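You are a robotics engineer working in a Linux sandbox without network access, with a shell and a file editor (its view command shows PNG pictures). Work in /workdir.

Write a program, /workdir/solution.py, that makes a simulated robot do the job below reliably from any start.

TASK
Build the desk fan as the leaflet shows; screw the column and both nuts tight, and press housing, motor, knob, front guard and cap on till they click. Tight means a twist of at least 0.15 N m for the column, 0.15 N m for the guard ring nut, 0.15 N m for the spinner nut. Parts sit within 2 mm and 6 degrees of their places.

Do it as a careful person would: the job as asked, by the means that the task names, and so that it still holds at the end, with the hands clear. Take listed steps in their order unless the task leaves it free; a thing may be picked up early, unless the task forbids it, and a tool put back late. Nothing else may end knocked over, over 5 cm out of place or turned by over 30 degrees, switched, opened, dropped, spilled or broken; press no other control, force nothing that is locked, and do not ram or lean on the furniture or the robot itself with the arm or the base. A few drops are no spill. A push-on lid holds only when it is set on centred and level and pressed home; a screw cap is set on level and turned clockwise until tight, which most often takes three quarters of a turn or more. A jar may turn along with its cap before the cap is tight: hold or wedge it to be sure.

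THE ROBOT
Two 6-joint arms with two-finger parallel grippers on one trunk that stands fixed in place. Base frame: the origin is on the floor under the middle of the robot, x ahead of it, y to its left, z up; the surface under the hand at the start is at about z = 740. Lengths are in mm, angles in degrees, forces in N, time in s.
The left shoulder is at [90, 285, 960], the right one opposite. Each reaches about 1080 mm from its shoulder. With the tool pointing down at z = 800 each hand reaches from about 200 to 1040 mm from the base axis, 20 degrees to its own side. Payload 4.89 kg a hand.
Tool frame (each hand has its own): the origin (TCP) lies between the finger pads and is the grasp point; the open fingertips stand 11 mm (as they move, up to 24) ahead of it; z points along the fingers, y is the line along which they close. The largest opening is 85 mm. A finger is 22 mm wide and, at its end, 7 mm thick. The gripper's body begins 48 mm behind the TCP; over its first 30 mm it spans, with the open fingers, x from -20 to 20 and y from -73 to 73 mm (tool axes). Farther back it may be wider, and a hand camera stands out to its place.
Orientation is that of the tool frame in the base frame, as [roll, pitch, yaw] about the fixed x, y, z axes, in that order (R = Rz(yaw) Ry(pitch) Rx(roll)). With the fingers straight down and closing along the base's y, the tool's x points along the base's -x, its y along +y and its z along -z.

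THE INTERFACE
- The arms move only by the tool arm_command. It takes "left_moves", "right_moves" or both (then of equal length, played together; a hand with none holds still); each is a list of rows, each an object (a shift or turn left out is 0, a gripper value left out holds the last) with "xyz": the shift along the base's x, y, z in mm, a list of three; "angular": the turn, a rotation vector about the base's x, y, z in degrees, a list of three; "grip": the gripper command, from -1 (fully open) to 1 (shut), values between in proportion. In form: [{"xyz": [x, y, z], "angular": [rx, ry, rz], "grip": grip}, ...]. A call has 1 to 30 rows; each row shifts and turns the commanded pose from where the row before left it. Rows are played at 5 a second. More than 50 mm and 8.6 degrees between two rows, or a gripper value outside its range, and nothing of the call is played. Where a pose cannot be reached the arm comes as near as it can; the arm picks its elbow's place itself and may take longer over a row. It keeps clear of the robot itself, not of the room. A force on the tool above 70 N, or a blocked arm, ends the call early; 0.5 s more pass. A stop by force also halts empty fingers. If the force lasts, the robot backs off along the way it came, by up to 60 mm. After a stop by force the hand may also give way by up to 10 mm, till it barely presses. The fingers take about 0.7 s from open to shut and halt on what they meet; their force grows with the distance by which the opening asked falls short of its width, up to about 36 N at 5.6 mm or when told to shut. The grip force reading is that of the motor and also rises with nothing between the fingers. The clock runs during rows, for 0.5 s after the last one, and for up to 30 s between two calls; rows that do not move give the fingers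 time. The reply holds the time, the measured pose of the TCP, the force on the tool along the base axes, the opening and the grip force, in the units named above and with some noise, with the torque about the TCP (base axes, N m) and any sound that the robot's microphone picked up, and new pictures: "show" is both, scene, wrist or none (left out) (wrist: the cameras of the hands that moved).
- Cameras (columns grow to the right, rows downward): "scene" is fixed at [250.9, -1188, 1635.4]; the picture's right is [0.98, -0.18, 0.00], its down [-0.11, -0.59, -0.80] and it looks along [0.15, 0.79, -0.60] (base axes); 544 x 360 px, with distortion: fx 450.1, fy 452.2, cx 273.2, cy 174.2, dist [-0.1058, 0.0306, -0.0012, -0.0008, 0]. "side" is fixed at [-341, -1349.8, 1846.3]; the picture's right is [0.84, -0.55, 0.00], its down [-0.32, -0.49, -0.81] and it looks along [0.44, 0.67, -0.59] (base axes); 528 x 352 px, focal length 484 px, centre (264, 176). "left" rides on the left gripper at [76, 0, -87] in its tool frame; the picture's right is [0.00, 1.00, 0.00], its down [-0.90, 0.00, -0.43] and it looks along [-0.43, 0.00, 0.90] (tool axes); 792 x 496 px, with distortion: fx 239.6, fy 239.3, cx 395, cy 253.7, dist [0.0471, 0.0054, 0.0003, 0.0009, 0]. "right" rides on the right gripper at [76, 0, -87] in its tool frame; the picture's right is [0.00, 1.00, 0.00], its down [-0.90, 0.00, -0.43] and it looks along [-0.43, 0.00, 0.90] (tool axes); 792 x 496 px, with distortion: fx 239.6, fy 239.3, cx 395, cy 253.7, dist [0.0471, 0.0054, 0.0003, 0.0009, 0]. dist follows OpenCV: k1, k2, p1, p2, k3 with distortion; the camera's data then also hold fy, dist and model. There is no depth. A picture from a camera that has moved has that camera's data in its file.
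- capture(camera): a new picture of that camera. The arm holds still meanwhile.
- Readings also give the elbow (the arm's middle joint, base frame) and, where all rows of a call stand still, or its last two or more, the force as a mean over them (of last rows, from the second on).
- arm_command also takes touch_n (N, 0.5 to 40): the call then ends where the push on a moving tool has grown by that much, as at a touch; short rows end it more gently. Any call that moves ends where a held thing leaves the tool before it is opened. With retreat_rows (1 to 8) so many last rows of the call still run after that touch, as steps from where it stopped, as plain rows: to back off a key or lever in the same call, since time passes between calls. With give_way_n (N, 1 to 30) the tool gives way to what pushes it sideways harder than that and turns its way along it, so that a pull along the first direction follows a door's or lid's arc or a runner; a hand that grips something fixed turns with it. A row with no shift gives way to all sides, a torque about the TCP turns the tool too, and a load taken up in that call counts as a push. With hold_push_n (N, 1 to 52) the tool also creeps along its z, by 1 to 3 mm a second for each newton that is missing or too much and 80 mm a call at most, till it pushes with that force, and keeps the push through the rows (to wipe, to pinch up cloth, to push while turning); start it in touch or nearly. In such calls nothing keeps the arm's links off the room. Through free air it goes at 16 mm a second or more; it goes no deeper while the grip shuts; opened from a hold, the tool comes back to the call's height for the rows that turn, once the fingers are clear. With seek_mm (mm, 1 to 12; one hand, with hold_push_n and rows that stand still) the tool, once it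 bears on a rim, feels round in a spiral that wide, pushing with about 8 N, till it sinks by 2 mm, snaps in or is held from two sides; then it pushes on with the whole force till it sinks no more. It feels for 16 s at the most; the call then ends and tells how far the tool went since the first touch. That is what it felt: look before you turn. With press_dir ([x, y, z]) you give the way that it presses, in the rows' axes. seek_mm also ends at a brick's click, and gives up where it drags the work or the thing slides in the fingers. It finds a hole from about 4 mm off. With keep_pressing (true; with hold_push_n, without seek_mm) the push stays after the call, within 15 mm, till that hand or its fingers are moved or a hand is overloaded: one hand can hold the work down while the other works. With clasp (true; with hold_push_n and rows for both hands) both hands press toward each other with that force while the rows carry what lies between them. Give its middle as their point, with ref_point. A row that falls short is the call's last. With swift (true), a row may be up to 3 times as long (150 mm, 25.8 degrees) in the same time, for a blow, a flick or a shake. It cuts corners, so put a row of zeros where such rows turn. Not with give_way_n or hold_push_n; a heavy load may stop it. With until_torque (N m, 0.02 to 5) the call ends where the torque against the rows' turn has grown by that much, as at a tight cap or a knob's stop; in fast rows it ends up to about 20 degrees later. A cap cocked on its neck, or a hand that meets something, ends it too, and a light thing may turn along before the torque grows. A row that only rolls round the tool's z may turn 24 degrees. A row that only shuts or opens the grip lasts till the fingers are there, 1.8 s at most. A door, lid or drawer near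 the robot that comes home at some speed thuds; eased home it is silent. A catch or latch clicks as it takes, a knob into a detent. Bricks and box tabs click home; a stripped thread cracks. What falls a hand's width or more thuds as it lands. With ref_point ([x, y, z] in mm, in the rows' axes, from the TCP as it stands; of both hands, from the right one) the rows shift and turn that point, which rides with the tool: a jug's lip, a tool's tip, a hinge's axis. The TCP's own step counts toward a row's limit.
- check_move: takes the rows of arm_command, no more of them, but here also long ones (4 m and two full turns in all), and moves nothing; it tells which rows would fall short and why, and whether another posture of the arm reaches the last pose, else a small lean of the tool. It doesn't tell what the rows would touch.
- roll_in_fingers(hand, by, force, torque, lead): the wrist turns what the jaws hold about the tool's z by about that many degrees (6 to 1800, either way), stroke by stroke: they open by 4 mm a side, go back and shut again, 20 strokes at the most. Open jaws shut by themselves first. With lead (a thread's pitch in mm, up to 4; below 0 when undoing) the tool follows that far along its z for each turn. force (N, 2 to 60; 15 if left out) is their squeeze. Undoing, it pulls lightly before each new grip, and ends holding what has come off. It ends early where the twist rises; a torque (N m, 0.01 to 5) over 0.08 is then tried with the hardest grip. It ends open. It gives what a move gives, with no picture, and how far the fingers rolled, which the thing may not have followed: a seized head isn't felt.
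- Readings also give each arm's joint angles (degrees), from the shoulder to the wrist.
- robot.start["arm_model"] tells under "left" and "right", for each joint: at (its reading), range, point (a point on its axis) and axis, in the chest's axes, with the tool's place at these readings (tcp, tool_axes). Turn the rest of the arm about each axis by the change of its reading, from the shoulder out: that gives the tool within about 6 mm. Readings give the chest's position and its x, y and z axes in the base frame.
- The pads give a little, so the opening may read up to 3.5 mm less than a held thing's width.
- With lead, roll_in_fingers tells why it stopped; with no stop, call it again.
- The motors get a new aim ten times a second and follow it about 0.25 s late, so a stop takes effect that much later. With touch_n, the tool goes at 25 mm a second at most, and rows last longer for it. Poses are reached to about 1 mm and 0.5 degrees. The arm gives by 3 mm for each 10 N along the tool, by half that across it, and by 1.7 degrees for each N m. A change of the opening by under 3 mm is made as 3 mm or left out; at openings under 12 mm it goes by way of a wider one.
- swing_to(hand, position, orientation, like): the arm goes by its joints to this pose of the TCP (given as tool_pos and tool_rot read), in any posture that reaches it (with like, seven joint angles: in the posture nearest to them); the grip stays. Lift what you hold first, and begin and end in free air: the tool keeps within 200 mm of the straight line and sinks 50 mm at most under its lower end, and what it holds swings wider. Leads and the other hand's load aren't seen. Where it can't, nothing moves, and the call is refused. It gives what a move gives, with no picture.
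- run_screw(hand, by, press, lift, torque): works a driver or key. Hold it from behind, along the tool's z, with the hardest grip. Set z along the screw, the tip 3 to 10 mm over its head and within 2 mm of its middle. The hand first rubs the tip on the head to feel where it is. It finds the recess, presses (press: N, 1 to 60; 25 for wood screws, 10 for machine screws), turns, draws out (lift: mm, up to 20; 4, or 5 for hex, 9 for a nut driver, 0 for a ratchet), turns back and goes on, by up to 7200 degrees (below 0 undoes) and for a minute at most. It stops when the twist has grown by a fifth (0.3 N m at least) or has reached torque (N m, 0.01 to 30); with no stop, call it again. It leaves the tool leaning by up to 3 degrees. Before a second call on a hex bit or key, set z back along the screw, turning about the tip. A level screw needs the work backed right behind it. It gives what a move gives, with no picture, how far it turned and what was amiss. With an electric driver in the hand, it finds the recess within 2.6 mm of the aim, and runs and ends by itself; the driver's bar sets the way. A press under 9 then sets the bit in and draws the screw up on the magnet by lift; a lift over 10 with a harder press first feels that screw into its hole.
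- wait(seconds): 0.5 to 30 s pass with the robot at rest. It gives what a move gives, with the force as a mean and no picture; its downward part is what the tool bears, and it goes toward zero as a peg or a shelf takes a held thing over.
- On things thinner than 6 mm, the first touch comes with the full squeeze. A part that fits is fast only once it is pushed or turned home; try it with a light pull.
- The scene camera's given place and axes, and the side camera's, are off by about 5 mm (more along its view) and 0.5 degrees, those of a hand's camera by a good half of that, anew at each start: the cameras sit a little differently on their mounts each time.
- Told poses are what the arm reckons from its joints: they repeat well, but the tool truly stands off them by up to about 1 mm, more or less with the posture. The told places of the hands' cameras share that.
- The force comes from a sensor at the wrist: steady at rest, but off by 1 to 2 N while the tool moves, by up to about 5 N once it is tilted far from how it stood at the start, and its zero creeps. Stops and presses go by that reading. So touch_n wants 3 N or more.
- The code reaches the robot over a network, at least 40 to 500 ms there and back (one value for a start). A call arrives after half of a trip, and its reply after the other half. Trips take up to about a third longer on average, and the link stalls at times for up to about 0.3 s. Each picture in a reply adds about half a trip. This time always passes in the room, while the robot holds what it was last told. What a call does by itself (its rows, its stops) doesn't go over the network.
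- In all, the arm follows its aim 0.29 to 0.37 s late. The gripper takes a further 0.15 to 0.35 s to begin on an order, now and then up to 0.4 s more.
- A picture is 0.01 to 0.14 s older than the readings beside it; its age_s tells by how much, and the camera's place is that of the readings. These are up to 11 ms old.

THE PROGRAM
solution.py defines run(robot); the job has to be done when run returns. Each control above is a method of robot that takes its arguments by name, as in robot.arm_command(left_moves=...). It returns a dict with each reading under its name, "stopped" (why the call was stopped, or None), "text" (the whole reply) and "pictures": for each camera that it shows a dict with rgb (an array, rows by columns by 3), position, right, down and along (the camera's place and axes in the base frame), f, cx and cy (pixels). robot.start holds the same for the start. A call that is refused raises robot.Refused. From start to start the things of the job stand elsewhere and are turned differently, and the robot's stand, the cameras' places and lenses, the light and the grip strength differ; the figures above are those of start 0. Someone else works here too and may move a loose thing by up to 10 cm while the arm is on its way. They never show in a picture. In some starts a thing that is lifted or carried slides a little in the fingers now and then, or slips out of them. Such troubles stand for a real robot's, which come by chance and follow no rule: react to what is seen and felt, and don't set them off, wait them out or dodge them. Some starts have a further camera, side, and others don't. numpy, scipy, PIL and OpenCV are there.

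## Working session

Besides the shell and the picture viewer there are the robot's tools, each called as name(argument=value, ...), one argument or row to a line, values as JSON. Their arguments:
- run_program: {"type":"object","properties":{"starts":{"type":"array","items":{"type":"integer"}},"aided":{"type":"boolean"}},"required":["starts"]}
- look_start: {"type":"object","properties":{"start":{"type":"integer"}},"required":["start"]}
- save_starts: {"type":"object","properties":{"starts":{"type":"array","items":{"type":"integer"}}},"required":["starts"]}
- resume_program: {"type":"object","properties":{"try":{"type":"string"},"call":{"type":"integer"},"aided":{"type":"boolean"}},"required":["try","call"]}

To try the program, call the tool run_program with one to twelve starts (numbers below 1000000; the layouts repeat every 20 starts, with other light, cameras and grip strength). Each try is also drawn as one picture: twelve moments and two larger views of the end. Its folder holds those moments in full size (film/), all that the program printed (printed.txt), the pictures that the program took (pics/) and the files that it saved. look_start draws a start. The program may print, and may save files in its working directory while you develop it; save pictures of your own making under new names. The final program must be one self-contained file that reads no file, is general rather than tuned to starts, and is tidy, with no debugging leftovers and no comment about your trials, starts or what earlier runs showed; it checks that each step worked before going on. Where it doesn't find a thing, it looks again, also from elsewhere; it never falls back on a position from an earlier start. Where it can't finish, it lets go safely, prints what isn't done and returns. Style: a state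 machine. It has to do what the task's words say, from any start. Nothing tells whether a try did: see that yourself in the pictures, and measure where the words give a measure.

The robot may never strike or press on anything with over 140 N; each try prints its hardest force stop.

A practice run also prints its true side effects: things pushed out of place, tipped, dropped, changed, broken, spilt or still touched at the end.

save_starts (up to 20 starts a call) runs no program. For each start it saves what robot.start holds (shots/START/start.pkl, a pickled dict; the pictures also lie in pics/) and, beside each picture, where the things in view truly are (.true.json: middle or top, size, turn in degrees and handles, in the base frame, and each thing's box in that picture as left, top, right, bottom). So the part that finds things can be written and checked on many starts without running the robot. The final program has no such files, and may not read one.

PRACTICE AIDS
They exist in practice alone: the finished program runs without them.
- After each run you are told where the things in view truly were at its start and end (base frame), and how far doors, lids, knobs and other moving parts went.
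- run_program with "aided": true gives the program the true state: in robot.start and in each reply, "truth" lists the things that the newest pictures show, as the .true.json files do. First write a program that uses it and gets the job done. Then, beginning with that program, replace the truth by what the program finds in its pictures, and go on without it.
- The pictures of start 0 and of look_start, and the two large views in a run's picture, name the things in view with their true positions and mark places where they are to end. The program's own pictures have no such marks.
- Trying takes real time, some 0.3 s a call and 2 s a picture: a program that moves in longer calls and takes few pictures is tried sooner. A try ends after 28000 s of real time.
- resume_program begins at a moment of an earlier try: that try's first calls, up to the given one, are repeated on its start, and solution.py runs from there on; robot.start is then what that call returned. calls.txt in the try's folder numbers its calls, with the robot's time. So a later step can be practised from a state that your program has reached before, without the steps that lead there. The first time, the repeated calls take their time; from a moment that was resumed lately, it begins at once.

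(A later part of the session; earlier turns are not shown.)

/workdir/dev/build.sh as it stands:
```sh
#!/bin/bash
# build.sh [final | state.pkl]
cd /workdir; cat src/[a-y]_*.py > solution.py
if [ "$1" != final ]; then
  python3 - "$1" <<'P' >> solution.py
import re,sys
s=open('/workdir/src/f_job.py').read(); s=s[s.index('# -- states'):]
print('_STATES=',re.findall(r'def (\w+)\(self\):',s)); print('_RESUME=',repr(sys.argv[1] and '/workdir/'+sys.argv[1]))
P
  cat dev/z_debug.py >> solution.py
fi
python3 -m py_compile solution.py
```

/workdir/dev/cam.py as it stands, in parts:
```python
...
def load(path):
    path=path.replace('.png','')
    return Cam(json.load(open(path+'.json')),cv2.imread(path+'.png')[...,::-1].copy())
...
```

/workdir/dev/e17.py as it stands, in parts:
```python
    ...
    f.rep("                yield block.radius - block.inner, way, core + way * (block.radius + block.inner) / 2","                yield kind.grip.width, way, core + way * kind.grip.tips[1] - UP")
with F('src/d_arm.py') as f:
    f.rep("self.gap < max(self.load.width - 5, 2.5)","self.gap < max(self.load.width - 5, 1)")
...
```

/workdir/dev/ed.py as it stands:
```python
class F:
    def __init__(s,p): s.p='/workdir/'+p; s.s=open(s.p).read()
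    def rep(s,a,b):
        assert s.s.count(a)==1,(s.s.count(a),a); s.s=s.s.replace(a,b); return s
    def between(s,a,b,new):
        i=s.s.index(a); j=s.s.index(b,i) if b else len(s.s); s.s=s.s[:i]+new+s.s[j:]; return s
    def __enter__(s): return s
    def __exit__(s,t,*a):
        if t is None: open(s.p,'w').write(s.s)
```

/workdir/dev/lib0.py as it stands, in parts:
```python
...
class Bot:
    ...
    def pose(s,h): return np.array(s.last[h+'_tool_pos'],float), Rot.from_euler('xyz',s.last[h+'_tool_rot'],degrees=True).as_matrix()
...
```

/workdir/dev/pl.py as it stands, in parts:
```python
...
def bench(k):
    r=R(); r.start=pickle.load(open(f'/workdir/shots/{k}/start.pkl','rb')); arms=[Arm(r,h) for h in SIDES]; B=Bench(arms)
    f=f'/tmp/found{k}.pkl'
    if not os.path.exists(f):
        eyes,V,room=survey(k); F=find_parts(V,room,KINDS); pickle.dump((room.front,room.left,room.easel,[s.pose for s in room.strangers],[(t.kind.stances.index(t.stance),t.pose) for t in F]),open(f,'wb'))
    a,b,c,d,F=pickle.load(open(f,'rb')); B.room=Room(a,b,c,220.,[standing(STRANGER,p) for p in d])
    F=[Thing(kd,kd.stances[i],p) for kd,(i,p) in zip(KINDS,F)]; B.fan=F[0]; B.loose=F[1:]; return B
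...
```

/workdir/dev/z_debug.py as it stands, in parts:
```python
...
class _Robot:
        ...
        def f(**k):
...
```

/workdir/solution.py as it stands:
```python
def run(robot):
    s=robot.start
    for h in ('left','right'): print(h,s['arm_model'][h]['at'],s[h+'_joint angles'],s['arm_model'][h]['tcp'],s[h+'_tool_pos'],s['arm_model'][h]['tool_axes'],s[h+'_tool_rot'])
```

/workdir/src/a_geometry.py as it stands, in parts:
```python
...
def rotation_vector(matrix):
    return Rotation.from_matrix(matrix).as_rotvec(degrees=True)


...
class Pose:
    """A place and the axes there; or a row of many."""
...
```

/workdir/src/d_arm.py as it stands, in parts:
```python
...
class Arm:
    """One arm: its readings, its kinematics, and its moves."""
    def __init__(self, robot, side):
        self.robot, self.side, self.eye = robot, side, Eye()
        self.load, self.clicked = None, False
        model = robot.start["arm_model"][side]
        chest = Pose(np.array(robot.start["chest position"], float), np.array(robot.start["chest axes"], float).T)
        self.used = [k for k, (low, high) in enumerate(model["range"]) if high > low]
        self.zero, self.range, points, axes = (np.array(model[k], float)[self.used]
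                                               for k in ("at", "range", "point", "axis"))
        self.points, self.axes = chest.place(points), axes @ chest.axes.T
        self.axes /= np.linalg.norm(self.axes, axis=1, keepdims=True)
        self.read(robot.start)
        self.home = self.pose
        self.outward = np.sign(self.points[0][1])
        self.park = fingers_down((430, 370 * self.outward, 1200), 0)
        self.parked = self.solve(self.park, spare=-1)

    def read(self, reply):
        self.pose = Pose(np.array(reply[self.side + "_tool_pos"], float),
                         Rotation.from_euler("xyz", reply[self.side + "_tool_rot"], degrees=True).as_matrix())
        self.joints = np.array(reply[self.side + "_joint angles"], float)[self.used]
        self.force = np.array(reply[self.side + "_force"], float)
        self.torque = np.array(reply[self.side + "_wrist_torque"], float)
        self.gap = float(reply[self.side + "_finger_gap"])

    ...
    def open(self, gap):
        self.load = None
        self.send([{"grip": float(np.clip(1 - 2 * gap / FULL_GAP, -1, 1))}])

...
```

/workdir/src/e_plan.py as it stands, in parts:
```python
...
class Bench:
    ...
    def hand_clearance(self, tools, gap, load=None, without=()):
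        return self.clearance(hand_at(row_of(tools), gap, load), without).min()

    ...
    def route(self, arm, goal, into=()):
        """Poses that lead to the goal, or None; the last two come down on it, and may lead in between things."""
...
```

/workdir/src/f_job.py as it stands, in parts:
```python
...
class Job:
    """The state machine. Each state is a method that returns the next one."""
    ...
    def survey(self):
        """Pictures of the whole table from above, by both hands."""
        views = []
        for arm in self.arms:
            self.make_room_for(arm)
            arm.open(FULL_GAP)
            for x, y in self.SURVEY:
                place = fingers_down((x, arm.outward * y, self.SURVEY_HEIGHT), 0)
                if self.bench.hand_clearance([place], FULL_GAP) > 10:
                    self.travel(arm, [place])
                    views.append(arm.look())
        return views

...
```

resume_program(
  try="031_start7",
  call=177,
)

```text
start 7: the program ran to its end; ended at 366 s after 0 calls; force stops 0; side effects: none; picture: runs/034_start7/film.png
truly, at the start (base frame, mm): desk fan base middle [607.0, 19.0, 769.0], turned -130.0 degrees; ballast weight middle [609.0, 305.0, 751.0], turned 65.0 degrees; ballast weight middle [599.0, 411.0, 751.0], turned 179.0 degrees; battery pack middle [824.0, 428.0, 751.0], turned 111.0 degrees; speed switch middle [675.0, 137.0, 759.0], turned 148.0 degrees; base cover middle [821.0, 109.0, 755.0], turned -90.0 degrees; rear guard middle [814.0, 311.0, 760.0], turned -90.0 degrees; propeller middle [789.0, -189.0, 752.0], turned -178.0 degrees; column middle [678.0, 398.0, 754.0], turned 177.0 degrees; speed knob middle [872.0, 10.0, 747.0], turned 2.0 degrees; motor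 housing middle [635.0, -117.0, 770.0], turned -102.0 degrees; desk fan motor middle [621.0, -249.0, 778.0], turned -115.0 degrees; guard ring nut middle [683.0, -263.0, 746.0], turned -90.0 degrees; spinner nut middle [642.0, -377.0, 749.0], turned 138.0 degrees; front guard middle [879.0, -358.0, 767.0], turned -71.0 degrees; hub cap middle [759.0, -82.0, 747.0], turned 38.0 degrees
truly, at the end (base frame, mm): desk fan base middle [608.0, 19.0, 769.0], turned -130.0 degrees; ballast weight middle [629.0, 44.0, 755.0], turned 50.0 degrees; ballast weight middle [588.0, -5.0, 755.0], turned 50.0 degrees; battery pack middle [676.0, 63.0, 755.0], turned -163.0 degrees; speed switch middle [580.0, 43.0, 763.0], turned -130.0 degrees; base cover middle [821.0, 109.0, 755.0], turned -90.0 degrees; rear guard middle [814.0, 311.0, 760.0], turned -90.0 degrees; propeller middle [789.0, -189.0, 752.0], turned -178.0 degrees; column middle [678.0, 398.0, 754.0], turned 177.0 degrees; speed knob middle [872.0, 10.0, 747.0], turned 2.0 degrees; motor housing middle [611.0, -199.0, 770.0], turned -102.0 degrees; desk fan motor middle [621.0, -249.0, 778.0], turned -115.0 degrees; guard ring nut middle [683.0, -263.0, 746.0], turned -90.0 degrees; spinner nut middle [642.0, -377.0, 749.0], turned 138.0 degrees; front guard middle [879.0, -358.0, 767.0], turned -71.0 degrees; hub cap middle [759.0, -82.0, 747.0], turned 38.0 degrees
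left [-1.72, 12.16, 0.0, 86.75, 98.95, 89.99, -1.68] [18.5, 39.8, 0.0, 79.7, 119.5, 89.9, -151.4] [640.7, 303.4, 112.7] [694.0, 66.4, 851.5] [[-1.0, -0.0008, -0.0006], [-0.0008, 1.0, -0.0002], [0.0006, -0.0002, -1.0]] [179.9, 0.0, 10.1]
right [17.03, 8.62, 0.0, 92.74, 101.42, 90.0, 17.03] [-13.4, -18.8, 0.0, 97.3, 78.6, 89.8, -13.4] [545.0, -131.3, 101.1] [429.6, -369.4, 1199.1] [[-1.0, 0.0, -0.0012], [0.0, 1.0, 0.0004], [0.0012, 0.0004, -1.0]] [179.8, 0.2, 180.0]
```

```bash
cd /workdir/dev; python3 - <<'E'
from ed import F
with F('src/d_arm.py') as f:
    f.rep('''        self.read(robot.start)
        self.home = self.pose
''','''        self.home = chest @ Pose(np.array(model["tcp"], float), np.array(model["tool_axes"], float).T)
        self.read(robot.start)
''')
E
cat > t.py <<'E'
from off import *
class R: pass
for k in range(0,20,3):
    r=R(); r.start=pickle.load(open(f'/workdir/shots/{k}/start.pkl','rb'))
    print([( (a.home.at-a.pose.at).round(1).tolist(), rotation_vector(a.home.axes@a.pose.axes.T).round(1).tolist()) for a in [Arm(r,h) for h in SIDES]])
E
python3 t.py; ./build.sh runs/031_start7/state_177.pkl; cat >> ../solution.py <<'E'
_adv=Job.advance
def advance(self):
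    r=_adv(self); return r if self.done<5 else self.finish
Job.advance=advance
E
```

```text
[([-0.1, 0.1, -0.1], [-0.0, -0.0, -0.0]), ([-0.2, 0.1, 0.0], [0.0, -0.0, -0.0])]
[([-0.0, 0.1, -0.2], [-0.0, -0.0, -0.0]), ([0.1, 0.2, -0.1], [0.0, 0.0, 0.0])]
[([0.0, 0.1, 0.1], [0.0, 0.0, -0.0]), ([-0.1, 0.2, 0.1], [0.0, 0.0, -0.0])]
[([-0.0, -0.0, 0.2], [-0.0, 0.0, -0.0]), ([0.2, -0.2, 0.1], [0.0, 0.0, -0.0])]
[([-0.2, -0.3, 0.1], [-0.0, 0.0, -0.0]), ([0.1, -0.2, -0.1], [0.0, -0.0, -0.0])]
[([0.1, -0.1, -0.1], [-0.0, -0.0, -0.0]), ([0.0, -0.1, -0.1], [0.0, 0.0, -0.0])]
[([-0.0, -0.1, 0.0], [0.0, 0.0, 0.0]), ([-0.3, -0.0, -0.2], [0.0, -0.0, 0.0])]
```

resume_program(
  try="031_start7",
  call=177,
  aided=true,
)

```text
start 7: the program ran to its end; ended at 560 s after 87 calls; force stops 0; side effects: none; picture: runs/035_start7/film.png
truly, at the start (base frame, mm): desk fan base middle [607.0, 19.0, 769.0], turned -130.0 degrees; ballast weight middle [609.0, 305.0, 751.0], turned 65.0 degrees; ballast weight middle [599.0, 411.0, 751.0], turned 179.0 degrees; battery pack middle [824.0, 428.0, 751.0], turned 111.0 degrees; speed switch middle [675.0, 137.0, 759.0], turned 148.0 degrees; base cover middle [821.0, 109.0, 755.0], turned -90.0 degrees; rear guard middle [814.0, 311.0, 760.0], turned -90.0 degrees; propeller middle [789.0, -189.0, 752.0], turned -178.0 degrees; column middle [678.0, 398.0, 754.0], turned 177.0 degrees; speed knob middle [872.0, 10.0, 747.0], turned 2.0 degrees; motor housing middle [635.0, -117.0, 770.0], turned -102.0 degrees; desk fan motor middle [621.0, -249.0, 778.0], turned -115.0 degrees; guard ring nut middle [683.0, -263.0, 746.0], turned -90.0 degrees; spinner nut middle [642.0, -377.0, 749.0], turned 138.0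 degrees; front guard middle [879.0, -358.0, 767.0], turned -71.0 degrees; hub cap middle [759.0, -82.0, 747.0], turned 38.0 degrees
truly, at the end (base frame, mm): desk fan base middle [608.0, 19.0, 769.0], turned -130.0 degrees; ballast weight middle [588.0, -5.0, 755.0], turned 50.0 degrees; speed switch middle [580.0, 43.0, 763.0], turned -130.0 degrees; base cover middle [608.0, 20.0, 769.0], turned -130.0 degrees; rear guard middle [814.0, 311.0, 760.0], turned -90.0 degrees; propeller middle [789.0, -189.0, 752.0], turned -178.0 degrees; column middle [678.0, 398.0, 754.0], turned 177.0 degrees; speed knob middle [872.0, 10.0, 747.0], turned 2.0 degrees; motor housing middle [611.0, -199.0, 770.0], turned -102.0 degrees; desk fan motor middle [621.0, -249.0, 778.0], turned -115.0 degrees; guard ring nut middle [683.0, -263.0, 746.0], turned -90.0 degrees; spinner nut middle [642.0, -377.0, 749.0], turned 138.0 degrees; front guard middle [879.0, -358.0, 767.0], turned -71.0 degrees; hub cap middle [759.0, -82.0, 747.0], turned 38.0 degrees
not fitted: speed knob, column, motor housing, motor, rear guard, guard ring nut, propeller, spinner nut, front guard, hub cap
```

```bash
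cd /workdir; cut -c1-200 runs/035_start7/log.txt | grep -v "1x {} " | head -24
```

```text
[3] choose c0 t0 real 0 now []
[3] study c0 t0 real 0 
    case_005 battery pack 5 views spot [677.0, 64.0, 754.0] FOUND [676.0, 64.0, 754.0] t40 score 1.09 err [0.4, 0.7, -1.1] tyaw -163.0 tilt 43 foot 740.0
[3] choose c11 t384 real 15 now [([580.0, 43.0, 763.0], 0)]
[3] drag c11 t384 real 15 
      c14 l 14x {'touch_n': 3.5} p[676.8, 62.9, 793.4] r[179.9, -0.1, -179.8] F[-0.1, 0.0, 0.5] T[0.03, 0.0, 0.02] g0.0 stopped in row 7 (left hand): the force on the tool changed by as much as was as
      c15 l 14x {'hold_push_n': 4} p[714.1, 76.9, 783.7] r[179.9, -0.3, -179.8] F[-2.7, 0.1, 8.6] T[-0.01, 0.1, 0.02] g0.0
[3] study c16 t402 real 21 
    case_010 battery pack 5 views spot [695.0, 71.0, 754.0] FOUND [696.0, 78.0, 750.0] t88 score 1.13 err [1.2, 1.0, 0.1] tyaw -162.0 tilt 90 foot 740.0
[3] choose c27 t425 real 35 
[3] pick c27 t425 real 36 left battery pack tilt 45 aside ([685.0, 140.0, 740.0], 0)
      c33 l 6x {'touch_n': 5} p[690.6, 94.6, 767.2] r[-177.4, -45.0, -74.3] F[0.0, 2.5, -0.6] T[-0.3, -0.08, -0.07] g50.0
[3] move_aside c34 t451 real 43 
      c36 l 8x {'touch_n': 4} p[669.8, 134.0, 769.3] r[-179.5, 43.3, -159.7] F[0.6, -0.3, 0.3] T[0.08, -0.11, 0.01] g34.5 stopped in row 8 (left hand): the force on the tool changed by as much as was 
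[3] study c38 t460 real 48 
    case_015 battery pack 5 views spot [685.0, 140.0, 751.0] FOUND [687.0, 139.0, 751.0] t0 score 1.16 err [0.8, 0.3, 0.0] tyaw 111.0 tilt 180 foot 740.0
[3] choose c49 t483 real 63 
[3] inspect c49 t483 real 63 
    v016 locate fan ok at [608.9, 20.2] yaw -129.8 moved 0.4 sup 0.92 sight 0.82 col 0.97/0.00 err [0.9, 1.2, 0.0] tyaw -130.0 tilt 0 foot 740.0
    v017 locate battery pack ok at [686.6, 139.5] yaw -159.0 moved 0.3 sup 0.96 sight 1.00 col 0.96/0.00 err [0.6, 0.5, 0.0] tyaw 111.0 tilt 180 foot 740.0
[3] pick c54 t499 real 70 left battery pack tilt 0 aside None
      c56 l 5x {'touch_n': 5} p[679.3, 136.6, 776.9] r[-179.9, 0.1, 20.9] F[0.4, 0.0, -0.5] T[0.04, 0.04, 0.02] g50.0
[3] carry c58 t506 real 73 
      c60 l 8x {'touch_n': 5} p[640.1, -5.7, 794.9] r[179.8, 0.2, 140.2] F[-0.1, -0.2, -0.7] T[0.07, -0.04, 0.03] g34.0
```

```bash
cd /workdir/dev; python3 - <<'E'
from ed import F
with F('src/f_job.py') as f:
    f.rep('''                if self.bench.hand_clearance([place], FULL_GAP) > 10:
''','''                if self.bench.hand_clearance([place], FULL_GAP) > 10 and self.bench.route(arm, place):
''')
E
cd ..; awk 'length>120 {print FILENAME":"FNR":"length}' src/*.py | tr '\n' ' '; dev/build.sh
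```

```text
src/b_parts.py:182:121 src/c_vision.py:283:123 src/c_vision.py:290:121 src/c_vision.py:317:123 src/c_vision.py:319:124 src/c_vision.py:326:126 src/c_vision.py:331:128 src/c_vision.py:337:129 src/c_whereabouts.py:41:124 src/c_whereabouts.py:70:123 src/c_whereabouts.py:181:121 src/c_whereabouts.py:227:128 src/e_plan.py:120:121 src/e_plan.py:157:127 src/e_plan.py:205:124 src/e_plan.py:243:126 src/e_plan.py:248:123 src/e_plan.py:260:125 src/e_plan.py:289:121 src/e_plan.py:291:131 src/e_plan.py:310:127 src/e_plan.py:338:125 src/f_job.py:416:125 
```

run_program(
  starts=[20,21,22,23,24,25,26,27,28,29],
  aided=true,
)

```text
start 20: the program ran to its end; ended at 1312 s after 686 calls; force stops 0; side effects: none; picture: runs/036_start20/film.png
truly, at the start (base frame, mm): desk fan base middle [450.0, -33.0, 769.0], turned -89.0 degrees; ballast weight middle [339.0, -62.0, 751.0], turned 157.0 degrees; ballast weight middle [302.0, 280.0, 751.0], turned 162.0 degrees; battery pack middle [628.0, 326.0, 751.0], turned -106.0 degrees; speed switch middle [350.0, 250.0, 759.0], turned -135.0 degrees; base cover middle [432.0, 127.0, 755.0], turned 163.0 degrees; rear guard middle [502.0, 337.0, 760.0], turned -94.0 degrees; propeller middle [522.0, -201.0, 752.0], turned 94.0 degrees; column middle [327.0, 384.0, 754.0], turned 167.0 degrees; speed knob middle [560.0, 62.0, 747.0], turned -107.0 degrees; motor housing middle [370.0, -206.0, 770.0], turned -90.0 degrees; desk fan motor middle [281.0, -158.0, 754.0], turned 111.0 degrees; guard ring nut middle [343.0, -291.0, 746.0], turned -89.0 degrees; spinner nut middle [303.0, -401.0, 749.0], turned -116.0 degrees; front guard middle [510.0, -405.0, 767.0], turned -61.0 degrees; hub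 cap middle [582.0, -58.0, 747.0], turned -85.0 degrees
truly, at the end (base frame, mm): desk fan base middle [454.0, -32.0, 769.0], turned -87.0 degrees; ballast weight middle [453.0, 1.0, 755.0], turned 93.0 degrees; ballast weight middle [455.0, -63.0, 755.0], turned -87.0 degrees; battery pack middle [486.0, -30.0, 755.0], turned 93.0 degrees; speed switch middle [417.0, -33.0, 763.0], turned 3.0 degrees; base cover middle [454.0, -31.0, 769.0], turned -87.0 degrees; rear guard middle [454.0, -32.0, 904.0], turned -145.0 degrees; propeller middle [452.0, -31.0, 924.0], turned 94.0 degrees; column middle [454.0, -32.0, 817.0], turned -108.0 degrees; speed knob middle [417.0, -33.0, 782.0], turned 180.0 degrees; motor housing middle [454.0, -32.0, 869.0], turned -79.0 degrees; desk fan motor middle [454.0, -32.0, 910.0], turned -81.0 degrees; guard ring nut middle [454.0, -32.0, 893.0], turned -61.0 degrees; spinner nut middle [454.0, -32.0, 945.0], turned -116.0 degrees; front guard middle [454.0, -32.0, 945.0], turned -16.0 degrees; hub cap middle [454.0, -32.0, 970.0], turned -60.0 degrees
the fan is built

start 21: the program ran to its end; ended at 1196 s after 576 calls; force stops 0; side effects: none; picture: runs/036_start21/film.png
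truly, at the start (base frame, mm): desk fan base middle [701.0, 28.0, 769.0], turned -95.0 degrees; ballast weight middle [764.0, -129.0, 751.0], turned 37.0 degrees; ballast weight middle [642.0, 143.0, 751.0], turned 68.0 degrees; battery pack middle [678.0, 192.0, 751.0], turned 8.0 degrees; speed switch middle [901.0, 126.0, 759.0], turned -167.0 degrees; base cover middle [803.0, 183.0, 755.0], turned -94.0 degrees; rear guard middle [843.0, 384.0, 760.0], turned -101.0 degrees; propeller middle [870.0, -145.0, 752.0], turned 180.0 degrees; column middle [637.0, 376.0, 773.0], turned -112.0 degrees; speed knob middle [915.0, 58.0, 747.0], turned -88.0 degrees; motor housing middle [675.0, -122.0, 770.0], turned -69.0 degrees; desk fan motor middle [598.0, -94.0, 778.0], turned -62.0 degrees; guard ring nut middle [604.0, -258.0, 746.0], turned -97.0 degrees; spinner nut middle [641.0, -328.0, 749.0], turned -133.0 degrees; front guard middle [782.0, -297.0, 767.0], turned -87.0 degrees; hub cap middle [902.0, -31.0, 747.0], turned -93.0 degrees
truly, at the end (base frame, mm): desk fan base middle [707.0, 23.0, 769.0], turned -98.0 degrees; ballast weight middle [703.0, -9.0, 755.0], turned -98.0 degrees; ballast weight middle [711.0, 54.0, 755.0], turned 82.0 degrees; battery pack middle [740.0, 18.0, 755.0], turned -98.0 degrees; speed switch middle [671.0, 27.0, 763.0], turned -8.0 degrees; base cover middle [707.0, 23.0, 769.0], turned -98.0 degrees; rear guard middle [707.0, 22.0, 904.0], turned -137.0 degrees; propeller middle [706.0, 21.0, 924.0], turned 178.0 degrees; column middle [707.0, 23.0, 817.0], turned -161.0 degrees; speed knob middle [671.0, 27.0, 782.0], turned -155.0 degrees; motor housing middle [707.0, 23.0, 869.0], turned -63.0 degrees;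 desk fan motor middle [707.0, 23.0, 910.0], turned -52.0 degrees; guard ring nut middle [707.0, 23.0, 893.0], turned -91.0 degrees; spinner nut middle [707.0, 23.0, 945.0], turned -131.0 degrees; front guard middle [707.0, 22.0, 945.0], turned -71.0 degrees; hub cap middle [707.0, 22.0, 970.0], turned -50.0 degrees
the fan is built

start 22: the program ran to its end; ended at 1301 s after 560 calls; force stops 0; side effects: none; picture: runs/036_start22/film.png
truly, at the start (base frame, mm): desk fan base middle [649.0, -10.0, 769.0], turned -82.0 degrees; ballast weight middle [559.0, 289.0, 751.0], turned 79.0 degrees; ballast weight middle [590.0, 101.0, 751.0], turned 131.0 degrees; battery pack middle [666.0, 387.0, 751.0], turned -70.0 degrees; speed switch middle [525.0, 67.0, 759.0], turned 105.0 degrees; base cover middle [706.0, 144.0, 755.0], turned -89.0 degrees; rear guard middle [785.0, 332.0, 760.0], turned -95.0 degrees; propeller middle [672.0, -194.0, 752.0], turned 122.0 degrees; column middle [642.0, 300.0, 754.0], turned 143.0 degrees; speed knob middle [759.0, 33.0, 747.0], turned -86.0 degrees; motor housing middle [525.0, -88.0, 770.0], turned -67.0 degrees; desk fan motor middle [472.0, -223.0, 778.0], turned -60.0 degrees; guard ring nut middle [534.0, -328.0, 746.0], turned -101.0 degrees; spinner nut middle [547.0, -398.0, 749.0], turned -75.0 degrees; front guard middle [708.0, -386.0, 767.0], turned -113.0 degrees; hub cap middle [769.0, -61.0, 747.0], turned -86.0 degrees
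truly, at the end (base frame, mm): desk fan base middle [654.0, -11.0, 769.0], turned -84.0 degrees; ballast weight middle [658.0, -43.0, 755.0], turned -84.0 degrees; ballast weight middle [651.0, 21.0, 755.0], turned 96.0 degrees; battery pack middle [687.0, -8.0, 755.0], turned -84.0 degrees; speed switch middle [618.0, -15.0, 763.0], turned -84.0 degrees; base cover middle [654.0, -11.0, 769.0], turned -84.0 degrees; rear guard middle [654.0, -11.0, 904.0], turned -127.0 degrees; propeller middle [652.0, -11.0, 924.0], turned 118.0 degrees; column middle [654.0, -11.0, 817.0], turned -168.0 degrees; speed knob middle [618.0, -15.0, 782.0], turned -49.0 degrees; motor housing middle [654.0, -11.0, 869.0], turned -66.0 degrees; desk fan motor middle [654.0, -11.0, 910.0], turned -44.0 degrees; guard ring nut middle [654.0, -11.0, 893.0], turned -88.0 degrees; spinner nut middle [654.0, -11.0, 945.0], turned -67.0 degrees; front guard middle [654.0, -11.0, 945.0], turned -83.0 degrees; hub cap middle [654.0, -11.0, 970.0], turned -66.0 degrees
the fan is built

start 23: the program did not end by itself; ended at 124 s after 57 calls; force stops 0; side effects: none; picture: runs/036_start23/film.png
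truly, at the start (base frame, mm): desk fan base middle [549.0, 34.0, 769.0], turned -14.0 degrees; ballast weight middle [491.0, 219.0, 751.0], turned -168.0 degrees; ballast weight middle [635.0, 438.0, 751.0], turned 157.0 degrees; battery pack middle [678.0, 324.0, 751.0], turned -150.0 degrees; speed switch middle [542.0, 235.0, 759.0], turned -21.0 degrees; base cover middle [724.0, 126.0, 755.0], turned 175.0 degrees; rear guard middle [795.0, 337.0, 760.0], turned -94.0 degrees; propeller middle [743.0, -171.0, 752.0], turned -31.0 degrees; column middle [495.0, 374.0, 754.0], turned 150.0 degrees; speed knob middle [768.0, -14.0, 747.0], turned -102.0 degrees; motor housing middle [566.0, -141.0, 770.0], turned -84.0 degrees; desk fan motor middle [482.0, -163.0, 778.0], turned -53.0 degrees; guard ring nut middle [489.0, -327.0, 746.0], turned -151.0 degrees; spinner nut middle [518.0, -421.0, 749.0], turned -117.0 degrees; front guard middle [718.0, -402.0, 767.0], turned -117.0 degrees; hub cap middle [699.0, 18.0, 747.0], turned -94.0 degrees
truly, at the end (base frame, mm): desk fan base middle [549.0, 34.0, 769.0], turned -14.0 degrees; ballast weight middle [491.0, 219.0, 751.0], turned -168.0 degrees; ballast weight middle [635.0, 438.0, 751.0], turned 157.0 degrees; battery pack middle [678.0, 324.0, 751.0], turned -150.0 degrees; speed switch middle [542.0, 235.0, 759.0], turned -21.0 degrees; base cover middle [724.0, 126.0, 755.0], turned 175.0 degrees; rear guard middle [795.0, 337.0, 760.0], turned -94.0 degrees; propeller middle [743.0, -171.0, 752.0], turned -31.0 degrees; column middle [495.0, 374.0, 754.0], turned 150.0 degrees; speed knob middle [768.0, -14.0, 747.0], turned -102.0 degrees; motor housing middle [566.0, -141.0, 770.0], turned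 -84.0 degrees; desk fan motor middle [482.0, -163.0, 778.0], turned -53.0 degrees; guard ring nut middle [489.0, -327.0, 746.0], turned -151.0 degrees; spinner nut middle [518.0, -421.0, 749.0], turned -117.0 degrees; front guard middle [718.0, -402.0, 767.0], turned -117.0 degrees; hub cap middle [699.0, 18.0, 747.0], turned -94.0 degrees

start 24: the program ran to its end; ended at 1210 s after 595 calls; force stops 0; side effects: none; picture: runs/036_start24/film.png
truly, at the start (base frame, mm): desk fan base middle [637.0, -18.0, 769.0], turned -91.0 degrees; ballast weight middle [474.0, 297.0, 751.0], turned 77.0 degrees; ballast weight middle [530.0, 120.0, 751.0], turned 151.0 degrees; battery pack middle [604.0, 383.0, 751.0], turned 21.0 degrees; speed switch middle [539.0, 29.0, 759.0], turned 152.0 degrees; base cover middle [686.0, 142.0, 755.0], turned -98.0 degrees; rear guard middle [739.0, 364.0, 760.0], turned -71.0 degrees; propeller middle [750.0, -171.0, 752.0], turned 162.0 degrees; column middle [544.0, 350.0, 754.0], turned -96.0 degrees; speed knob middle [738.0, -31.0, 747.0], turned -96.0 degrees; motor housing middle [523.0, -150.0, 770.0], turned -142.0 degrees; desk fan motor middle [644.0, -216.0, 778.0], turned -111.0 degrees; guard ring nut middle [557.0, -288.0, 746.0], turned -74.0 degrees; spinner nut middle [476.0, -292.0, 749.0], turned -121.0 degrees; front guard middle [774.0, -370.0, 767.0], turned -147.0 degrees; hub cap middle [799.0, -33.0, 747.0], turned -80.0 degrees
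truly, at the end (base frame, mm): desk fan base middle [638.0, -15.0, 769.0], turned -87.0 degrees; ballast weight middle [639.0, -46.0, 755.0], turned -87.0 degrees; ballast weight middle [636.0, 17.0, 755.0], turned 93.0 degrees; speed switch middle [602.0, -16.0, 763.0], turned -87.0 degrees; base cover middle [638.0, -15.0, 769.0], turned -87.0 degrees; rear guard middle [637.0, -14.0, 904.0], turned -100.0 degrees; propeller middle [636.0, -16.0, 924.0], turned 159.0 degrees; column middle [638.0, -15.0, 817.0], turned 155.0 degrees; speed knob middle [602.0, -16.0, 782.0], turned -94.0 degrees; motor housing middle [638.0, -15.0, 869.0], turned -129.0 degrees; desk fan motor middle [638.0, -15.0, 910.0], turned -97.0 degrees; guard ring nut middle [638.0, -15.0, 893.0], turned -51.0 degrees; spinner nut middle [638.0, -15.0, 945.0], turned -143.0 degrees; front guard middle [637.0, -14.0, 945.0], turned -122.0 degrees; hub cap middle [637.0, -14.0, 970.0], turned -57.0 degrees
inspect: the base cover is not where it was
the fan is built

start 25: the program ran to its end; ended at 1187 s after 579 calls; force stops 0; side effects: none; picture: runs/036_start25/film.png
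truly, at the start (base frame, mm): desk fan base middle [584.0, 37.0, 769.0], turned 31.0 degrees; ballast weight middle [746.0, 101.0, 751.0], turned -128.0 degrees; ballast weight middle [667.0, 170.0, 751.0], turned 15.0 degrees; battery pack middle [607.0, 205.0, 751.0], turned -136.0 degrees; speed switch middle [783.0, -79.0, 759.0], turned -25.0 degrees; base cover middle [853.0, 151.0, 755.0], turned 0.0 degrees; rear guard middle [822.0, 364.0, 760.0], turned -106.0 degrees; propeller middle [836.0, -181.0, 752.0], turned -160.0 degrees; column middle [677.0, 356.0, 754.0], turned 53.0 degrees; speed knob middle [734.0, -72.0, 747.0], turned -54.0 degrees; motor housing middle [655.0, -104.0, 770.0], turned -161.0 degrees; desk fan motor middle [644.0, -246.0, 754.0], turned -34.0 degrees; guard ring nut middle [659.0, -329.0, 746.0], turned -38.0 degrees; spinner nut middle [787.0, -287.0, 749.0], turned -80.0 degrees; front guard middle [804.0, -404.0, 767.0], turned -82.0 degrees; hub cap middle [786.0, 7.0, 747.0], turned -101.0 degrees
truly, at the end (base frame, mm): desk fan base middle [586.0, 38.0, 769.0], turned 30.0 degrees; ballast weight middle [613.0, 54.0, 755.0], turned -150.0 degrees; ballast weight middle [559.0, 22.0, 755.0], turned -150.0 degrees; battery pack middle [569.0, 66.0, 755.0], turned -151.0 degrees; speed switch middle [604.0, 7.0, 763.0], turned -151.0 degrees; base cover middle [585.0, 38.0, 769.0], turned 30.0 degrees; rear guard middle [586.0, 38.0, 904.0], turned -142.0 degrees; propeller middle [586.0, 36.0, 924.0], turned -154.0 degrees; column middle [586.0, 38.0, 817.0], turned -123.0 degrees; speed knob middle [604.0, 7.0, 782.0], turned -98.0 degrees; motor housing middle [586.0, 38.0, 869.0], turned -150.0 degrees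; desk fan motor middle [586.0, 38.0, 910.0], turned 139.0 degrees; guard ring nut middle [586.0, 38.0, 893.0], turned -17.0 degrees; spinner nut middle [586.0, 38.0, 945.0], turned -71.0 degrees; front guard middle [586.0, 38.0, 945.0], turned -36.0 degrees; hub cap middle [586.0, 38.0, 970.0], turned -85.0 degrees
the fan is built

start 26: the program ran to its end; ended at 1279 s after 586 calls; force stops 0; side effects: none; picture: runs/036_start26/film.png
truly, at the start (base frame, mm): desk fan base middle [718.0, -30.0, 769.0], turned -86.0 degrees; ballast weight middle [573.0, -5.0, 751.0], turned 53.0 degrees; ballast weight middle [643.0, 144.0, 751.0], turned 36.0 degrees; battery pack middle [666.0, 69.0, 751.0], turned -4.0 degrees; speed switch middle [636.0, 301.0, 759.0], turned -144.0 degrees; base cover middle [813.0, 152.0, 755.0], turned -71.0 degrees; rear guard middle [818.0, 344.0, 760.0], turned -86.0 degrees; propeller middle [816.0, -213.0, 752.0], turned 98.0 degrees; column middle [626.0, 235.0, 773.0], turned -50.0 degrees; speed knob middle [866.0, -12.0, 747.0], turned -53.0 degrees; motor housing middle [598.0, -82.0, 770.0], turned -108.0 degrees; desk fan motor middle [576.0, -218.0, 754.0], turned -69.0 degrees; guard ring nut middle [650.0, -258.0, 746.0], turned -115.0 degrees; spinner nut middle [653.0, -362.0, 749.0], turned -68.0 degrees; front guard middle [834.0, -391.0, 767.0], turned -95.0 degrees; hub cap middle [836.0, -101.0, 747.0], turned -68.0 degrees
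truly, at the end (base frame, mm): desk fan base middle [720.0, -28.0, 769.0], turned -87.0 degrees; ballast weight middle [719.0, 4.0, 755.0], turned 93.0 degrees; ballast weight middle [722.0, -59.0, 755.0], turned -87.0 degrees; battery pack middle [753.0, -26.0, 755.0], turned -86.0 degrees; base cover middle [720.0, -28.0, 769.0], turned -87.0 degrees; rear guard middle [720.0, -28.0, 904.0], turned -120.0 degrees; propeller middle [718.0, -28.0, 924.0], turned 109.0 degrees; column middle [720.0, -28.0, 817.0], turned -91.0 degrees; speed knob middle [685.0, -30.0, 782.0], turned -4.0 degrees; motor housing middle [720.0, -28.0, 869.0], turned -109.0 degrees; desk fan motor middle [720.0, -28.0, 910.0], turned 106.0 degrees; guard ring nut middle [720.0, -28.0, 893.0], turned -106.0 degrees; spinner nut middle [720.0, -28.0, 945.0], turned -57.0 degrees; front guard middle [720.0, -28.0, 945.0], turned -62.0 degrees; hub cap middle [720.0, -28.0, 970.0], turned -57.0 degrees
the fan is built

start 27: the program ran to its end; ended at 1449 s after 673 calls; force stops 0; side effects: none; picture: runs/036_start27/film.png
truly, at the start (base frame, mm): desk fan base middle [607.0, 19.0, 769.0], turned -130.0 degrees; ballast weight middle [609.0, 305.0, 751.0], turned 65.0 degrees; ballast weight middle [599.0, 411.0, 751.0], turned 179.0 degrees; battery pack middle [824.0, 428.0, 751.0], turned 111.0 degrees; speed switch middle [675.0, 137.0, 759.0], turned 148.0 degrees; base cover middle [821.0, 109.0, 755.0], turned -90.0 degrees; rear guard middle [814.0, 311.0, 760.0], turned -90.0 degrees; propeller middle [789.0, -189.0, 752.0], turned -178.0 degrees; column middle [678.0, 398.0, 754.0], turned 177.0 degrees; speed knob middle [872.0, 10.0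, 747.0], turned 2.0 degrees; motor housing middle [635.0, -117.0, 770.0], turned -102.0 degrees; desk fan motor middle [621.0, -249.0, 778.0], turned -115.0 degrees; guard ring nut middle [683.0, -263.0, 746.0], turned -90.0 degrees; spinner nut middle [642.0, -377.0, 749.0], turned 138.0 degrees; front guard middle [879.0, -358.0, 767.0], turned -71.0 degrees; hub cap middle [759.0, -82.0, 747.0], turned 38.0 degrees
truly, at the end (base frame, mm): desk fan base middle [674.0, -21.0, 769.0], turned -133.0 degrees; ballast weight middle [652.0, -44.0, 755.0], turned 47.0 degrees; battery pack middle [698.0, -43.0, 755.0], turned 47.0 degrees; speed switch middle [648.0, 4.0, 763.0], turned -133.0 degrees; base cover middle [674.0, -20.0, 769.0], turned -133.0 degrees; rear guard middle [673.0, -20.0, 904.0], turned -126.0 degrees; propeller middle [674.0, -23.0, 924.0], turned -177.0 degrees; column middle [674.0, -21.0, 817.0], turned -134.0 degrees; speed knob middle [648.0, 4.0, 782.0], turned 51.0 degrees; motor housing middle [674.0, -21.0, 869.0], turned -102.0 degrees; desk fan motor middle [674.0, -21.0, 910.0], turned -96.0 degrees; guard ring nut middle [674.0, -21.0, 893.0], turned -83.0 degrees; spinner nut middle [674.0, -21.0, 945.0], turned 99.0 degrees; front guard middle [673.0, -20.0, 945.0], turned -47.0 degrees; hub cap middle [673.0, -20.0, 970.0], turned 34.0 degrees
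set_up: the fan's base is not where it was
carry: the front guard slipped out of the fingers
the fan is built

start 28: the program ran to its end; ended at 2683 s after 1230 calls; force stops 0; side effects: none; picture: runs/036_start28/film.png
truly, at the start (base frame, mm): desk fan base middle [745.0, 35.0, 769.0], turned -90.0 degrees; ballast weight middle [628.0, 190.0, 751.0], turned -100.0 degrees; ballast weight middle [640.0, 138.0, 751.0], turned -94.0 degrees; battery pack middle [651.0, 338.0, 751.0], turned 93.0 degrees; speed switch middle [567.0, 149.0, 759.0], turned -32.0 degrees; base cover middle [810.0, 196.0, 755.0], turned -97.0 degrees; rear guard middle [789.0, 388.0, 760.0], turned 177.0 degrees; propeller middle [832.0, -143.0, 752.0], turned 117.0 degrees; column middle [652.0, 399.0, 773.0], turned -91.0 degrees; speed knob middle [845.0, 64.0, 747.0], turned -97.0 degrees; motor housing middle [621.0, 26.0, 770.0], turned 116.0 degrees; desk fan motor middle [688.0, -166.0, 778.0], turned -90.0 degrees; guard ring nut middle [661.0, -261.0, 746.0], turned -66.0 degrees; spinner nut middle [600.0, -350.0, 749.0], turned -61.0 degrees; front guard middle [802.0, -322.0, 767.0], turned -78.0 degrees; hub cap middle [870.0, -7.0, 747.0], turned -142.0 degrees
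truly, at the end (base frame, mm): desk fan base middle [681.0, -35.0, 769.0], turned -87.0 degrees; ballast weight middle [665.0, 120.0, 751.0], turned -120.0 degrees; ballast weight middle [683.0, -66.0, 755.0], turned 93.0 degrees; battery pack middle [651.0, 338.0, 751.0], turned 93.0 degrees; speed switch middle [567.0, 149.0, 759.0], turned -32.0 degrees; base cover middle [810.0, 196.0, 755.0], turned -97.0 degrees; rear guard middle [789.0, 388.0, 760.0], turned 177.0 degrees; propeller middle [832.0, -143.0, 752.0], turned 117.0 degrees; column middle [652.0, 399.0, 773.0], turned -91.0 degrees; speed knob middle [845.0, 64.0, 747.0], turned -97.0 degrees; motor housing middle [621.0, 26.0, 770.0], turned 116.0 degrees; desk fan motor middle [688.0, -166.0, 778.0], turned -90.0 degrees; guard ring nut middle [661.0, -261.0, 746.0], turned -66.0 degrees; spinner nut middle [600.0, -350.0, 749.0], turned -61.0 degrees; front guard middle [802.0, -322.0, 767.0], turned -78.0 degrees; hub cap middle [870.0, -7.0, 747.0], turned -142.0 degrees
set_up: the fan's base is not where it was
choose: the ballast weight does not come to stand within reach
choose: the ballast weight does not come to stand within reach
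choose: the ballast weight does not come to stand within reach
choose: the ballast weight does not come to stand within reach
choose: the ballast weight does not come to stand within reach
choose: the ballast weight does not come to stand within reach
choose: the ballast weight does not come to stand within reach
choose: the ballast weight does not come to stand within reach
choose: the ballast weight does not come to stand within reach
choose: the ballast weight does not come to stand within reach
not fitted: ballast weight, speed switch, battery pack, base cover, speed knob, column, motor housing, motor, rear guard, guard ring nut, propeller, spinner nut, front guard, hub cap

start 29: the program ran to its end; ended at 1263 s after 602 calls; force stops 0; side effects: none; picture: runs/036_start29/film.png
truly, at the start (base frame, mm): desk fan base middle [580.0, 12.0, 769.0], turned 155.0 degrees; ballast weight middle [722.0, -59.0, 751.0], turned 14.0 degrees; ballast weight middle [753.0, 2.0, 751.0], turned -90.0 degrees; battery pack middle [640.0, 176.0, 751.0], turned -145.0 degrees; speed switch middle [690.0, 336.0, 759.0], turned 14.0 degrees; base cover middle [828.0, 127.0, 755.0], turned 66.0 degrees; rear guard middle [895.0, 346.0, 760.0], turned -73.0 degrees; propeller middle [850.0, -177.0, 752.0], turned 10.0 degrees; column middle [755.0, 371.0, 754.0], turned -110.0 degrees; speed knob middle [895.0, -16.0, 747.0], turned -155.0 degrees; motor housing middle [629.0, -131.0, 770.0], turned -93.0 degrees; desk fan motor middle [655.0, -227.0, 754.0], turned -151.0 degrees; guard ring nut middle [625.0, -310.0, 746.0], turned -83.0 degrees; spinner nut middle [579.0, -248.0, 749.0], turned -44.0 degrees; front guard middle [862.0, -372.0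, 767.0], turned -66.0 degrees; hub cap middle [881.0, -73.0, 747.0], turned 96.0 degrees
truly, at the end (base frame, mm): desk fan base middle [585.0, 7.0, 769.0], turned 152.0 degrees; ballast weight middle [613.0, -8.0, 755.0], turned -28.0 degrees; ballast weight middle [556.0, 22.0, 755.0], turned -28.0 degrees; battery pack middle [569.0, -22.0, 755.0], turned -28.0 degrees; speed switch middle [600.0, 39.0, 764.0], turned 62.0 degrees; base cover middle [585.0, 7.0, 769.0], turned 157.0 degrees; rear guard middle [584.0, 7.0, 904.0], turned -102.0 degrees; propeller middle [585.0, 9.0, 924.0], turned 21.0 degrees; column middle [585.0, 7.0, 817.0], turned 124.0 degrees; speed knob middle [600.0, 39.0, 782.0], turned 179.0 degrees; motor housing middle [585.0, 7.0, 869.0], turned -90.0 degrees; desk fan motor middle [585.0, 7.0, 910.0], turned 127.0 degrees; guard ring nut middle [585.0, 7.0, 893.0], turned -65.0 degrees; spinner nut middle [585.0, 7.0, 945.0], turned -48.0 degrees; front guard middle [584.0, 7.0, 945.0], turned -26.0 degrees; hub cap middle [584.0, 7.0, 970.0], turned 106.0 degrees
the fan is built
```

```bash
cd /workdir; cat runs/036_start23/log.txt | cut -c1-900; cat runs/036_start23/printed.txt | tail; ls runs/036_start23 | tr '\n' ' ' | cut -c1-600; tail -3 runs/036_start23/calls.txt
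```

```text
[0] set_up c0 t0 real 0 
      c4 l 1x {} p[639.9, 286.1, 1059.7] r[-180.0, 0.0, -180.0] F[-0.3, -0.3, 0.6] T[0.05, -0.04, 0.0] g85.2
      c18 r 1x {} p[430.0, -369.8, 1199.5] r[180.0, 0.0, -180.0] F[-0.3, 0.3, 0.1] T[-0.05, -0.05, -0.01] g85.2
    stock [('fan', 0, [548.0, 30.0], 0.33), ('weight', 0, [490.0, 214.0], 0.82), ('weight', 0, [634.0, 432.0], 0.79), ('switch', 0, [542.0, 230.0], 0.19), ('y pack', 0, [678.0, 318.0], 0.63), (' cover', 0, [722.0, 120.0], 0.32), ('d knob', 0, [764.0, -18.0], 0.43), ('column', 89, [495.0, 368.0], 0.45), ('ousing', 0, [562.0, -140.0], 0.68), ('motor', 0, [478.0, -162.0], 0.52), (' guard', 0, [792.0, 332.0], 0.75), ('ng nut', 0, [486.0, -326.0], 0.63), ('peller', 0, [736.0, -172.0], 0.34), ('er nut', 0, [512.0, -420.0], 0.71), (' guard', 0, [712.0, -400.0], 0.65), ('ub cap', 0, [696.0, 16.0], 0.53), ('er job', 0, [687.0, -560.0], 0.0)]
    mount right [-0.89, 1.77, -2.12, -0.28, -0.19, -0.2]
    mount left [3.12, 2.83, -0.15, 0.36, 0.04, 0.04]
calls.txt film film.png log.txt pics printed.txt solution.py v001.json v001.png v002.json v002.png v003.json v003.png v004.json v004.png v005.json v005.png v006.json v006.png v007.json v007.png v008.json v008.png v009.json v009.png v010.json v010.png v011.json v011.png v012.json v012.png v013.json v013.png v014.json v014.png v015.json v015.png v016.json v016.png v017.json v017.png v018.json v018.png v019.json v019.png v020.json v020.png v021.json v021.png v022.json v022.png v023.json v023.png v024.json v024.png 
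55 119.8 s arm_command
56 122.7 s arm_command
57 123.7 s arm_command
```

```bash
cd /workdir; cut -c1-200 runs/036_start28/log.txt | grep -v "1x {} " | sed -n 1,60p
```

```text
[0] set_up c0 t0 real 0 
    stock [('fan', 0, [747.0, 38.0], 0.26), ('weight', 0, [631.0, 194.0], 0.72), ('weight', 0, [641.0, 142.0], 0.71), ('switch', 0, [571.0, 154.0], 0.16), ('y pack', 0, [653.0, 340.0], 0.62), (' cover
  SETBACK the fan's base is not where it was
[0] recover c42 t76 real 81 
[0] set_up c43 t84 real 83 
    stock [('fan', 0, [681.0, -36.0], 0.23), ('weight', 0, [631.0, 194.0], 0.73), ('weight', 0, [643.0, 142.0], 0.71), ('switch', 0, [571.0, 154.0], 0.17), ('y pack', 0, [653.0, 340.0], 0.64), (' cove
    mount right [0.12, 0.77, -1.58, -0.02, 0.03, 0.13]
    mount left [-2.97, -0.85, -3.42, -0.08, -0.03, -0.03]
    stock [('fan', 0, [683.0, -34.0], 0.35), ('weight', 0, [641.0, 138.0], 0.84), ('weight', 0, [631.0, 190.0], 0.77), ('switch', 0, [569.0, 150.0], 0.26), ('y pack', 0, [651.0, 338.0], 0.66), (' cove
[0] choose c100 t206 real 249 
[0] inspect c100 t206 real 249 
    v043 locate fan ok at [681.9, -34.6] yaw -87.4 moved 1.1 sup 0.98 sight 0.94 col 1.00/0.06 err [0.9, -0.6, 0.0] tyaw -87.0 tilt 0 foot 740.0
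    v044 locate ballast weight ok at [640.4, 138.2] yaw 86.4 moved 0.9 sup 0.96 sight 1.00 col 1.00/1.00 err [0.4, 0.2, 0.0] tyaw -94.0 tilt 0 foot 740.0
[0] pick c107 t242 real 261 left ballast weight tilt 0 aside None
      c111 l 5x {'touch_n': 5} p[640.1, 134.9, 773.0] r[-179.8, 0.0, -93.6] F[0.2, -0.2, 0.3] T[0.03, 0.04, 0.01] g72.4
[0] carry c113 t251 real 266 
      c116 l 11x {'touch_n': 5} p[683.4, -63.1, 791.0] r[-180.0, 0.0, 92.6] F[-0.1, 0.5, -0.9] T[-0.07, -0.01, 0.02] g56.0
[0] insert c117 t265 real 274 
      c118 l 7x {'touch_n': 4} p[683.0, -63.2, 783.5] r[179.9, 0.0, 92.6] F[0.1, -0.1, -1.8] T[0.0, 0.03, -0.01] g56.0 stopped in row 5 (left hand): the force on the tool changed by as much as was ask
    v047 slide 0.4 gap 56.0 err [0.1, -0.5, 0.2] tyaw 93.0 tilt 0 foot 750.0
      c120 l 4x {'hold_push_n': 8} p[683.2, -63.3, 777.0] r[-179.9, 0.0, 92.6] F[-2.2, 1.9, 10.0] T[0.01, 0.23, -0.01] g56.0
      c124 l 3x {'touch_n': 4} p[683.2, -63.4, 777.2] r[180.0, 0.0, 92.7] F[0.4, 0.0, 1.7] T[-0.02, 0.07, 0.01] g56.0 stopped in row 3 (left hand): the force on the tool changed by as much as was aske
[0] release c124 t275 real 281 h 3.9 (start 4 home 4)
[0] verify c126 t278 real 282 
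    v048 locate fan ok at [681.9, -34.5] yaw -87.4 moved 0.1 sup 0.98 sight 0.91 col 1.00/0.05 err [0.9, 0.5, 0.0] tyaw -87.0 tilt 0 foot 740.0
[0] advance c128 t281 real 285 
[1] choose c128 t281 real 285 now [([628.0, 190.0, 751.0], 0), ([683.0, -66.0, 755.0], 0)]
[1] inspect c128 t281 real 286 
    v049 locate ballast weight ok at [629.1, 190.4] yaw 79.7 moved 2.1 sup 0.96 sight 1.00 col 1.00/1.00 err [1.1, 0.4, 0.0] tyaw -100.0 tilt 0 foot 740.0
[1] pick c131 t286 real 290 left ballast weight tilt 0 aside ([645.0, 200.0, 740.0], 0)
      c133 l 7x {'touch_n': 5} p[629.1, 190.7, 762.2] r[-179.9, 0.1, 79.8] F[0.2, -0.1, 0.5] T[0.02, 0.03, 0.02] g72.4
[1] move_aside c134 t293 real 292 
      c136 l 8x {'touch_n': 4} p[645.2, 200.1, 762.2] r[-179.9, -0.4, 80.3] F[0.1, -0.6, 0.9] T[0.05, 0.02, 0.02] g56.0 stopped in row 8 (left hand): the force on the tool changed by as much as was as
[1] study c138 t300 real 296 
    case_054 ballast weight 5 views spot [645.0, 200.0, 751.0] FOUND [646.0, 200.0, 751.0] t0 score 0.99 err [0.9, 0.4, 0.0] tyaw -100.0 tilt 0 foot 740.0
[1] choose c149 t320 real 321 
[1] inspect c149 t320 real 322 
    v055 locate ballast weight ok at [645.8, 200.3] yaw -99.7 moved 0.1 sup 0.98 sight 1.00 col 1.00/1.00 err [0.8, 0.3, 0.0] tyaw -100.0 tilt 0 foot 740.0
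[1] pick c152 t330 real 326 left ballast weight tilt 0 aside ([645.0, 200.0, 740.0], 0)
      c158 l 7x {'touch_n': 5} p[645.4, 199.8, 762.7] r[179.6, 0.1, -99.7] F[0.1, -0.2, 0.8] T[0.02, 0.01, 0.01] g72.4
[1] move_aside c159 t341 real 330 
      c161 l 8x {'touch_n': 4} p[644.8, 199.4, 762.6] r[-180.0, 0.1, -100.1] F[0.3, -0.5, 1.3] T[0.07, 0.07, 0.01] g56.0 stopped in row 8 (left hand): the force on the tool changed by as much as was a
[1] study c163 t348 real 334 
    case_060 ballast weight 5 views spot [645.0, 200.0, 751.0] FOUND [645.0, 200.0, 751.0] t0 score 0.98 err [1.4, 0.6, 0.0] tyaw -100.0 tilt 0 foot 740.0
[1] choose c174 t368 real 349 
[1] inspect c174 t368 real 350 
    v061 locate ballast weight ok at [645.3, 199.7] yaw -100.2 moved 0.1 sup 1.00 sight 1.00 col 1.00/1.00 err [1.3, 0.7, 0.0] tyaw -100.0 tilt 0 foot 740.0
[1] pick c177 t377 real 354 left ballast weight tilt 0 aside ([645.0, 200.0, 740.0], 0)
      c179 l 7x {'touch_n': 5} p[645.5, 199.0, 762.8] r[180.0, 0.1, 79.9] F[0.1, -0.6, 0.6] T[0.09, 0.01, 0.0] g72.4
[1] move_aside c180 t384 real 356 
      c182 l 8x {'touch_n': 4} p[644.6, 199.8, 762.8] r[-180.0, 0.1, 79.8] F[0.4, -0.1, 1.1] T[0.04, 0.06, 0.02] g56.0 stopped in row 8 (left hand): the force on the tool changed by as much as was ask
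[1] study c184 t390 real 359 
    case_066 ballast weight 5 views spot [645.0, 200.0, 751.0] FOUND [645.0, 200.0, 751.0] t0 score 1.00 err [1.3, 0.4, 0.0] tyaw -100.0 tilt 0 foot 740.0
[1] choose c195 t411 real 378 
[1] inspect c195 t411 real 378 
    v067 locate ballast weight ok at [645.5, 200.6] yaw 79.9 moved 0.2 sup 0.72 sight 1.00 col 1.00/1.00 err [1.5, 0.6, 0.0] tyaw -100.0 tilt 0 foot 740.0
[1] pick c198 t420 real 382 left ballast weight tilt 0 aside ([645.0, 200.0, 740.0], 0)
      c200 l 7x {'touch_n': 5} p[645.4, 200.8, 762.9] r[-179.9, -0.1, -99.9] F[0.2, -0.3, 0.5] T[0.05, 0.03, 0.02] g72.4
[1] move_aside c201 t426 real 384 
      c203 l 7x {'touch_n': 4} p[644.6, 200.1, 762.9] r[-179.9, -0.1, -99.9] F[0.1, -0.5, 1.4] T[0.06, -0.02, 0.0] g56.0 stopped in row 7 (left hand): the force on the tool changed by as much as was a
```

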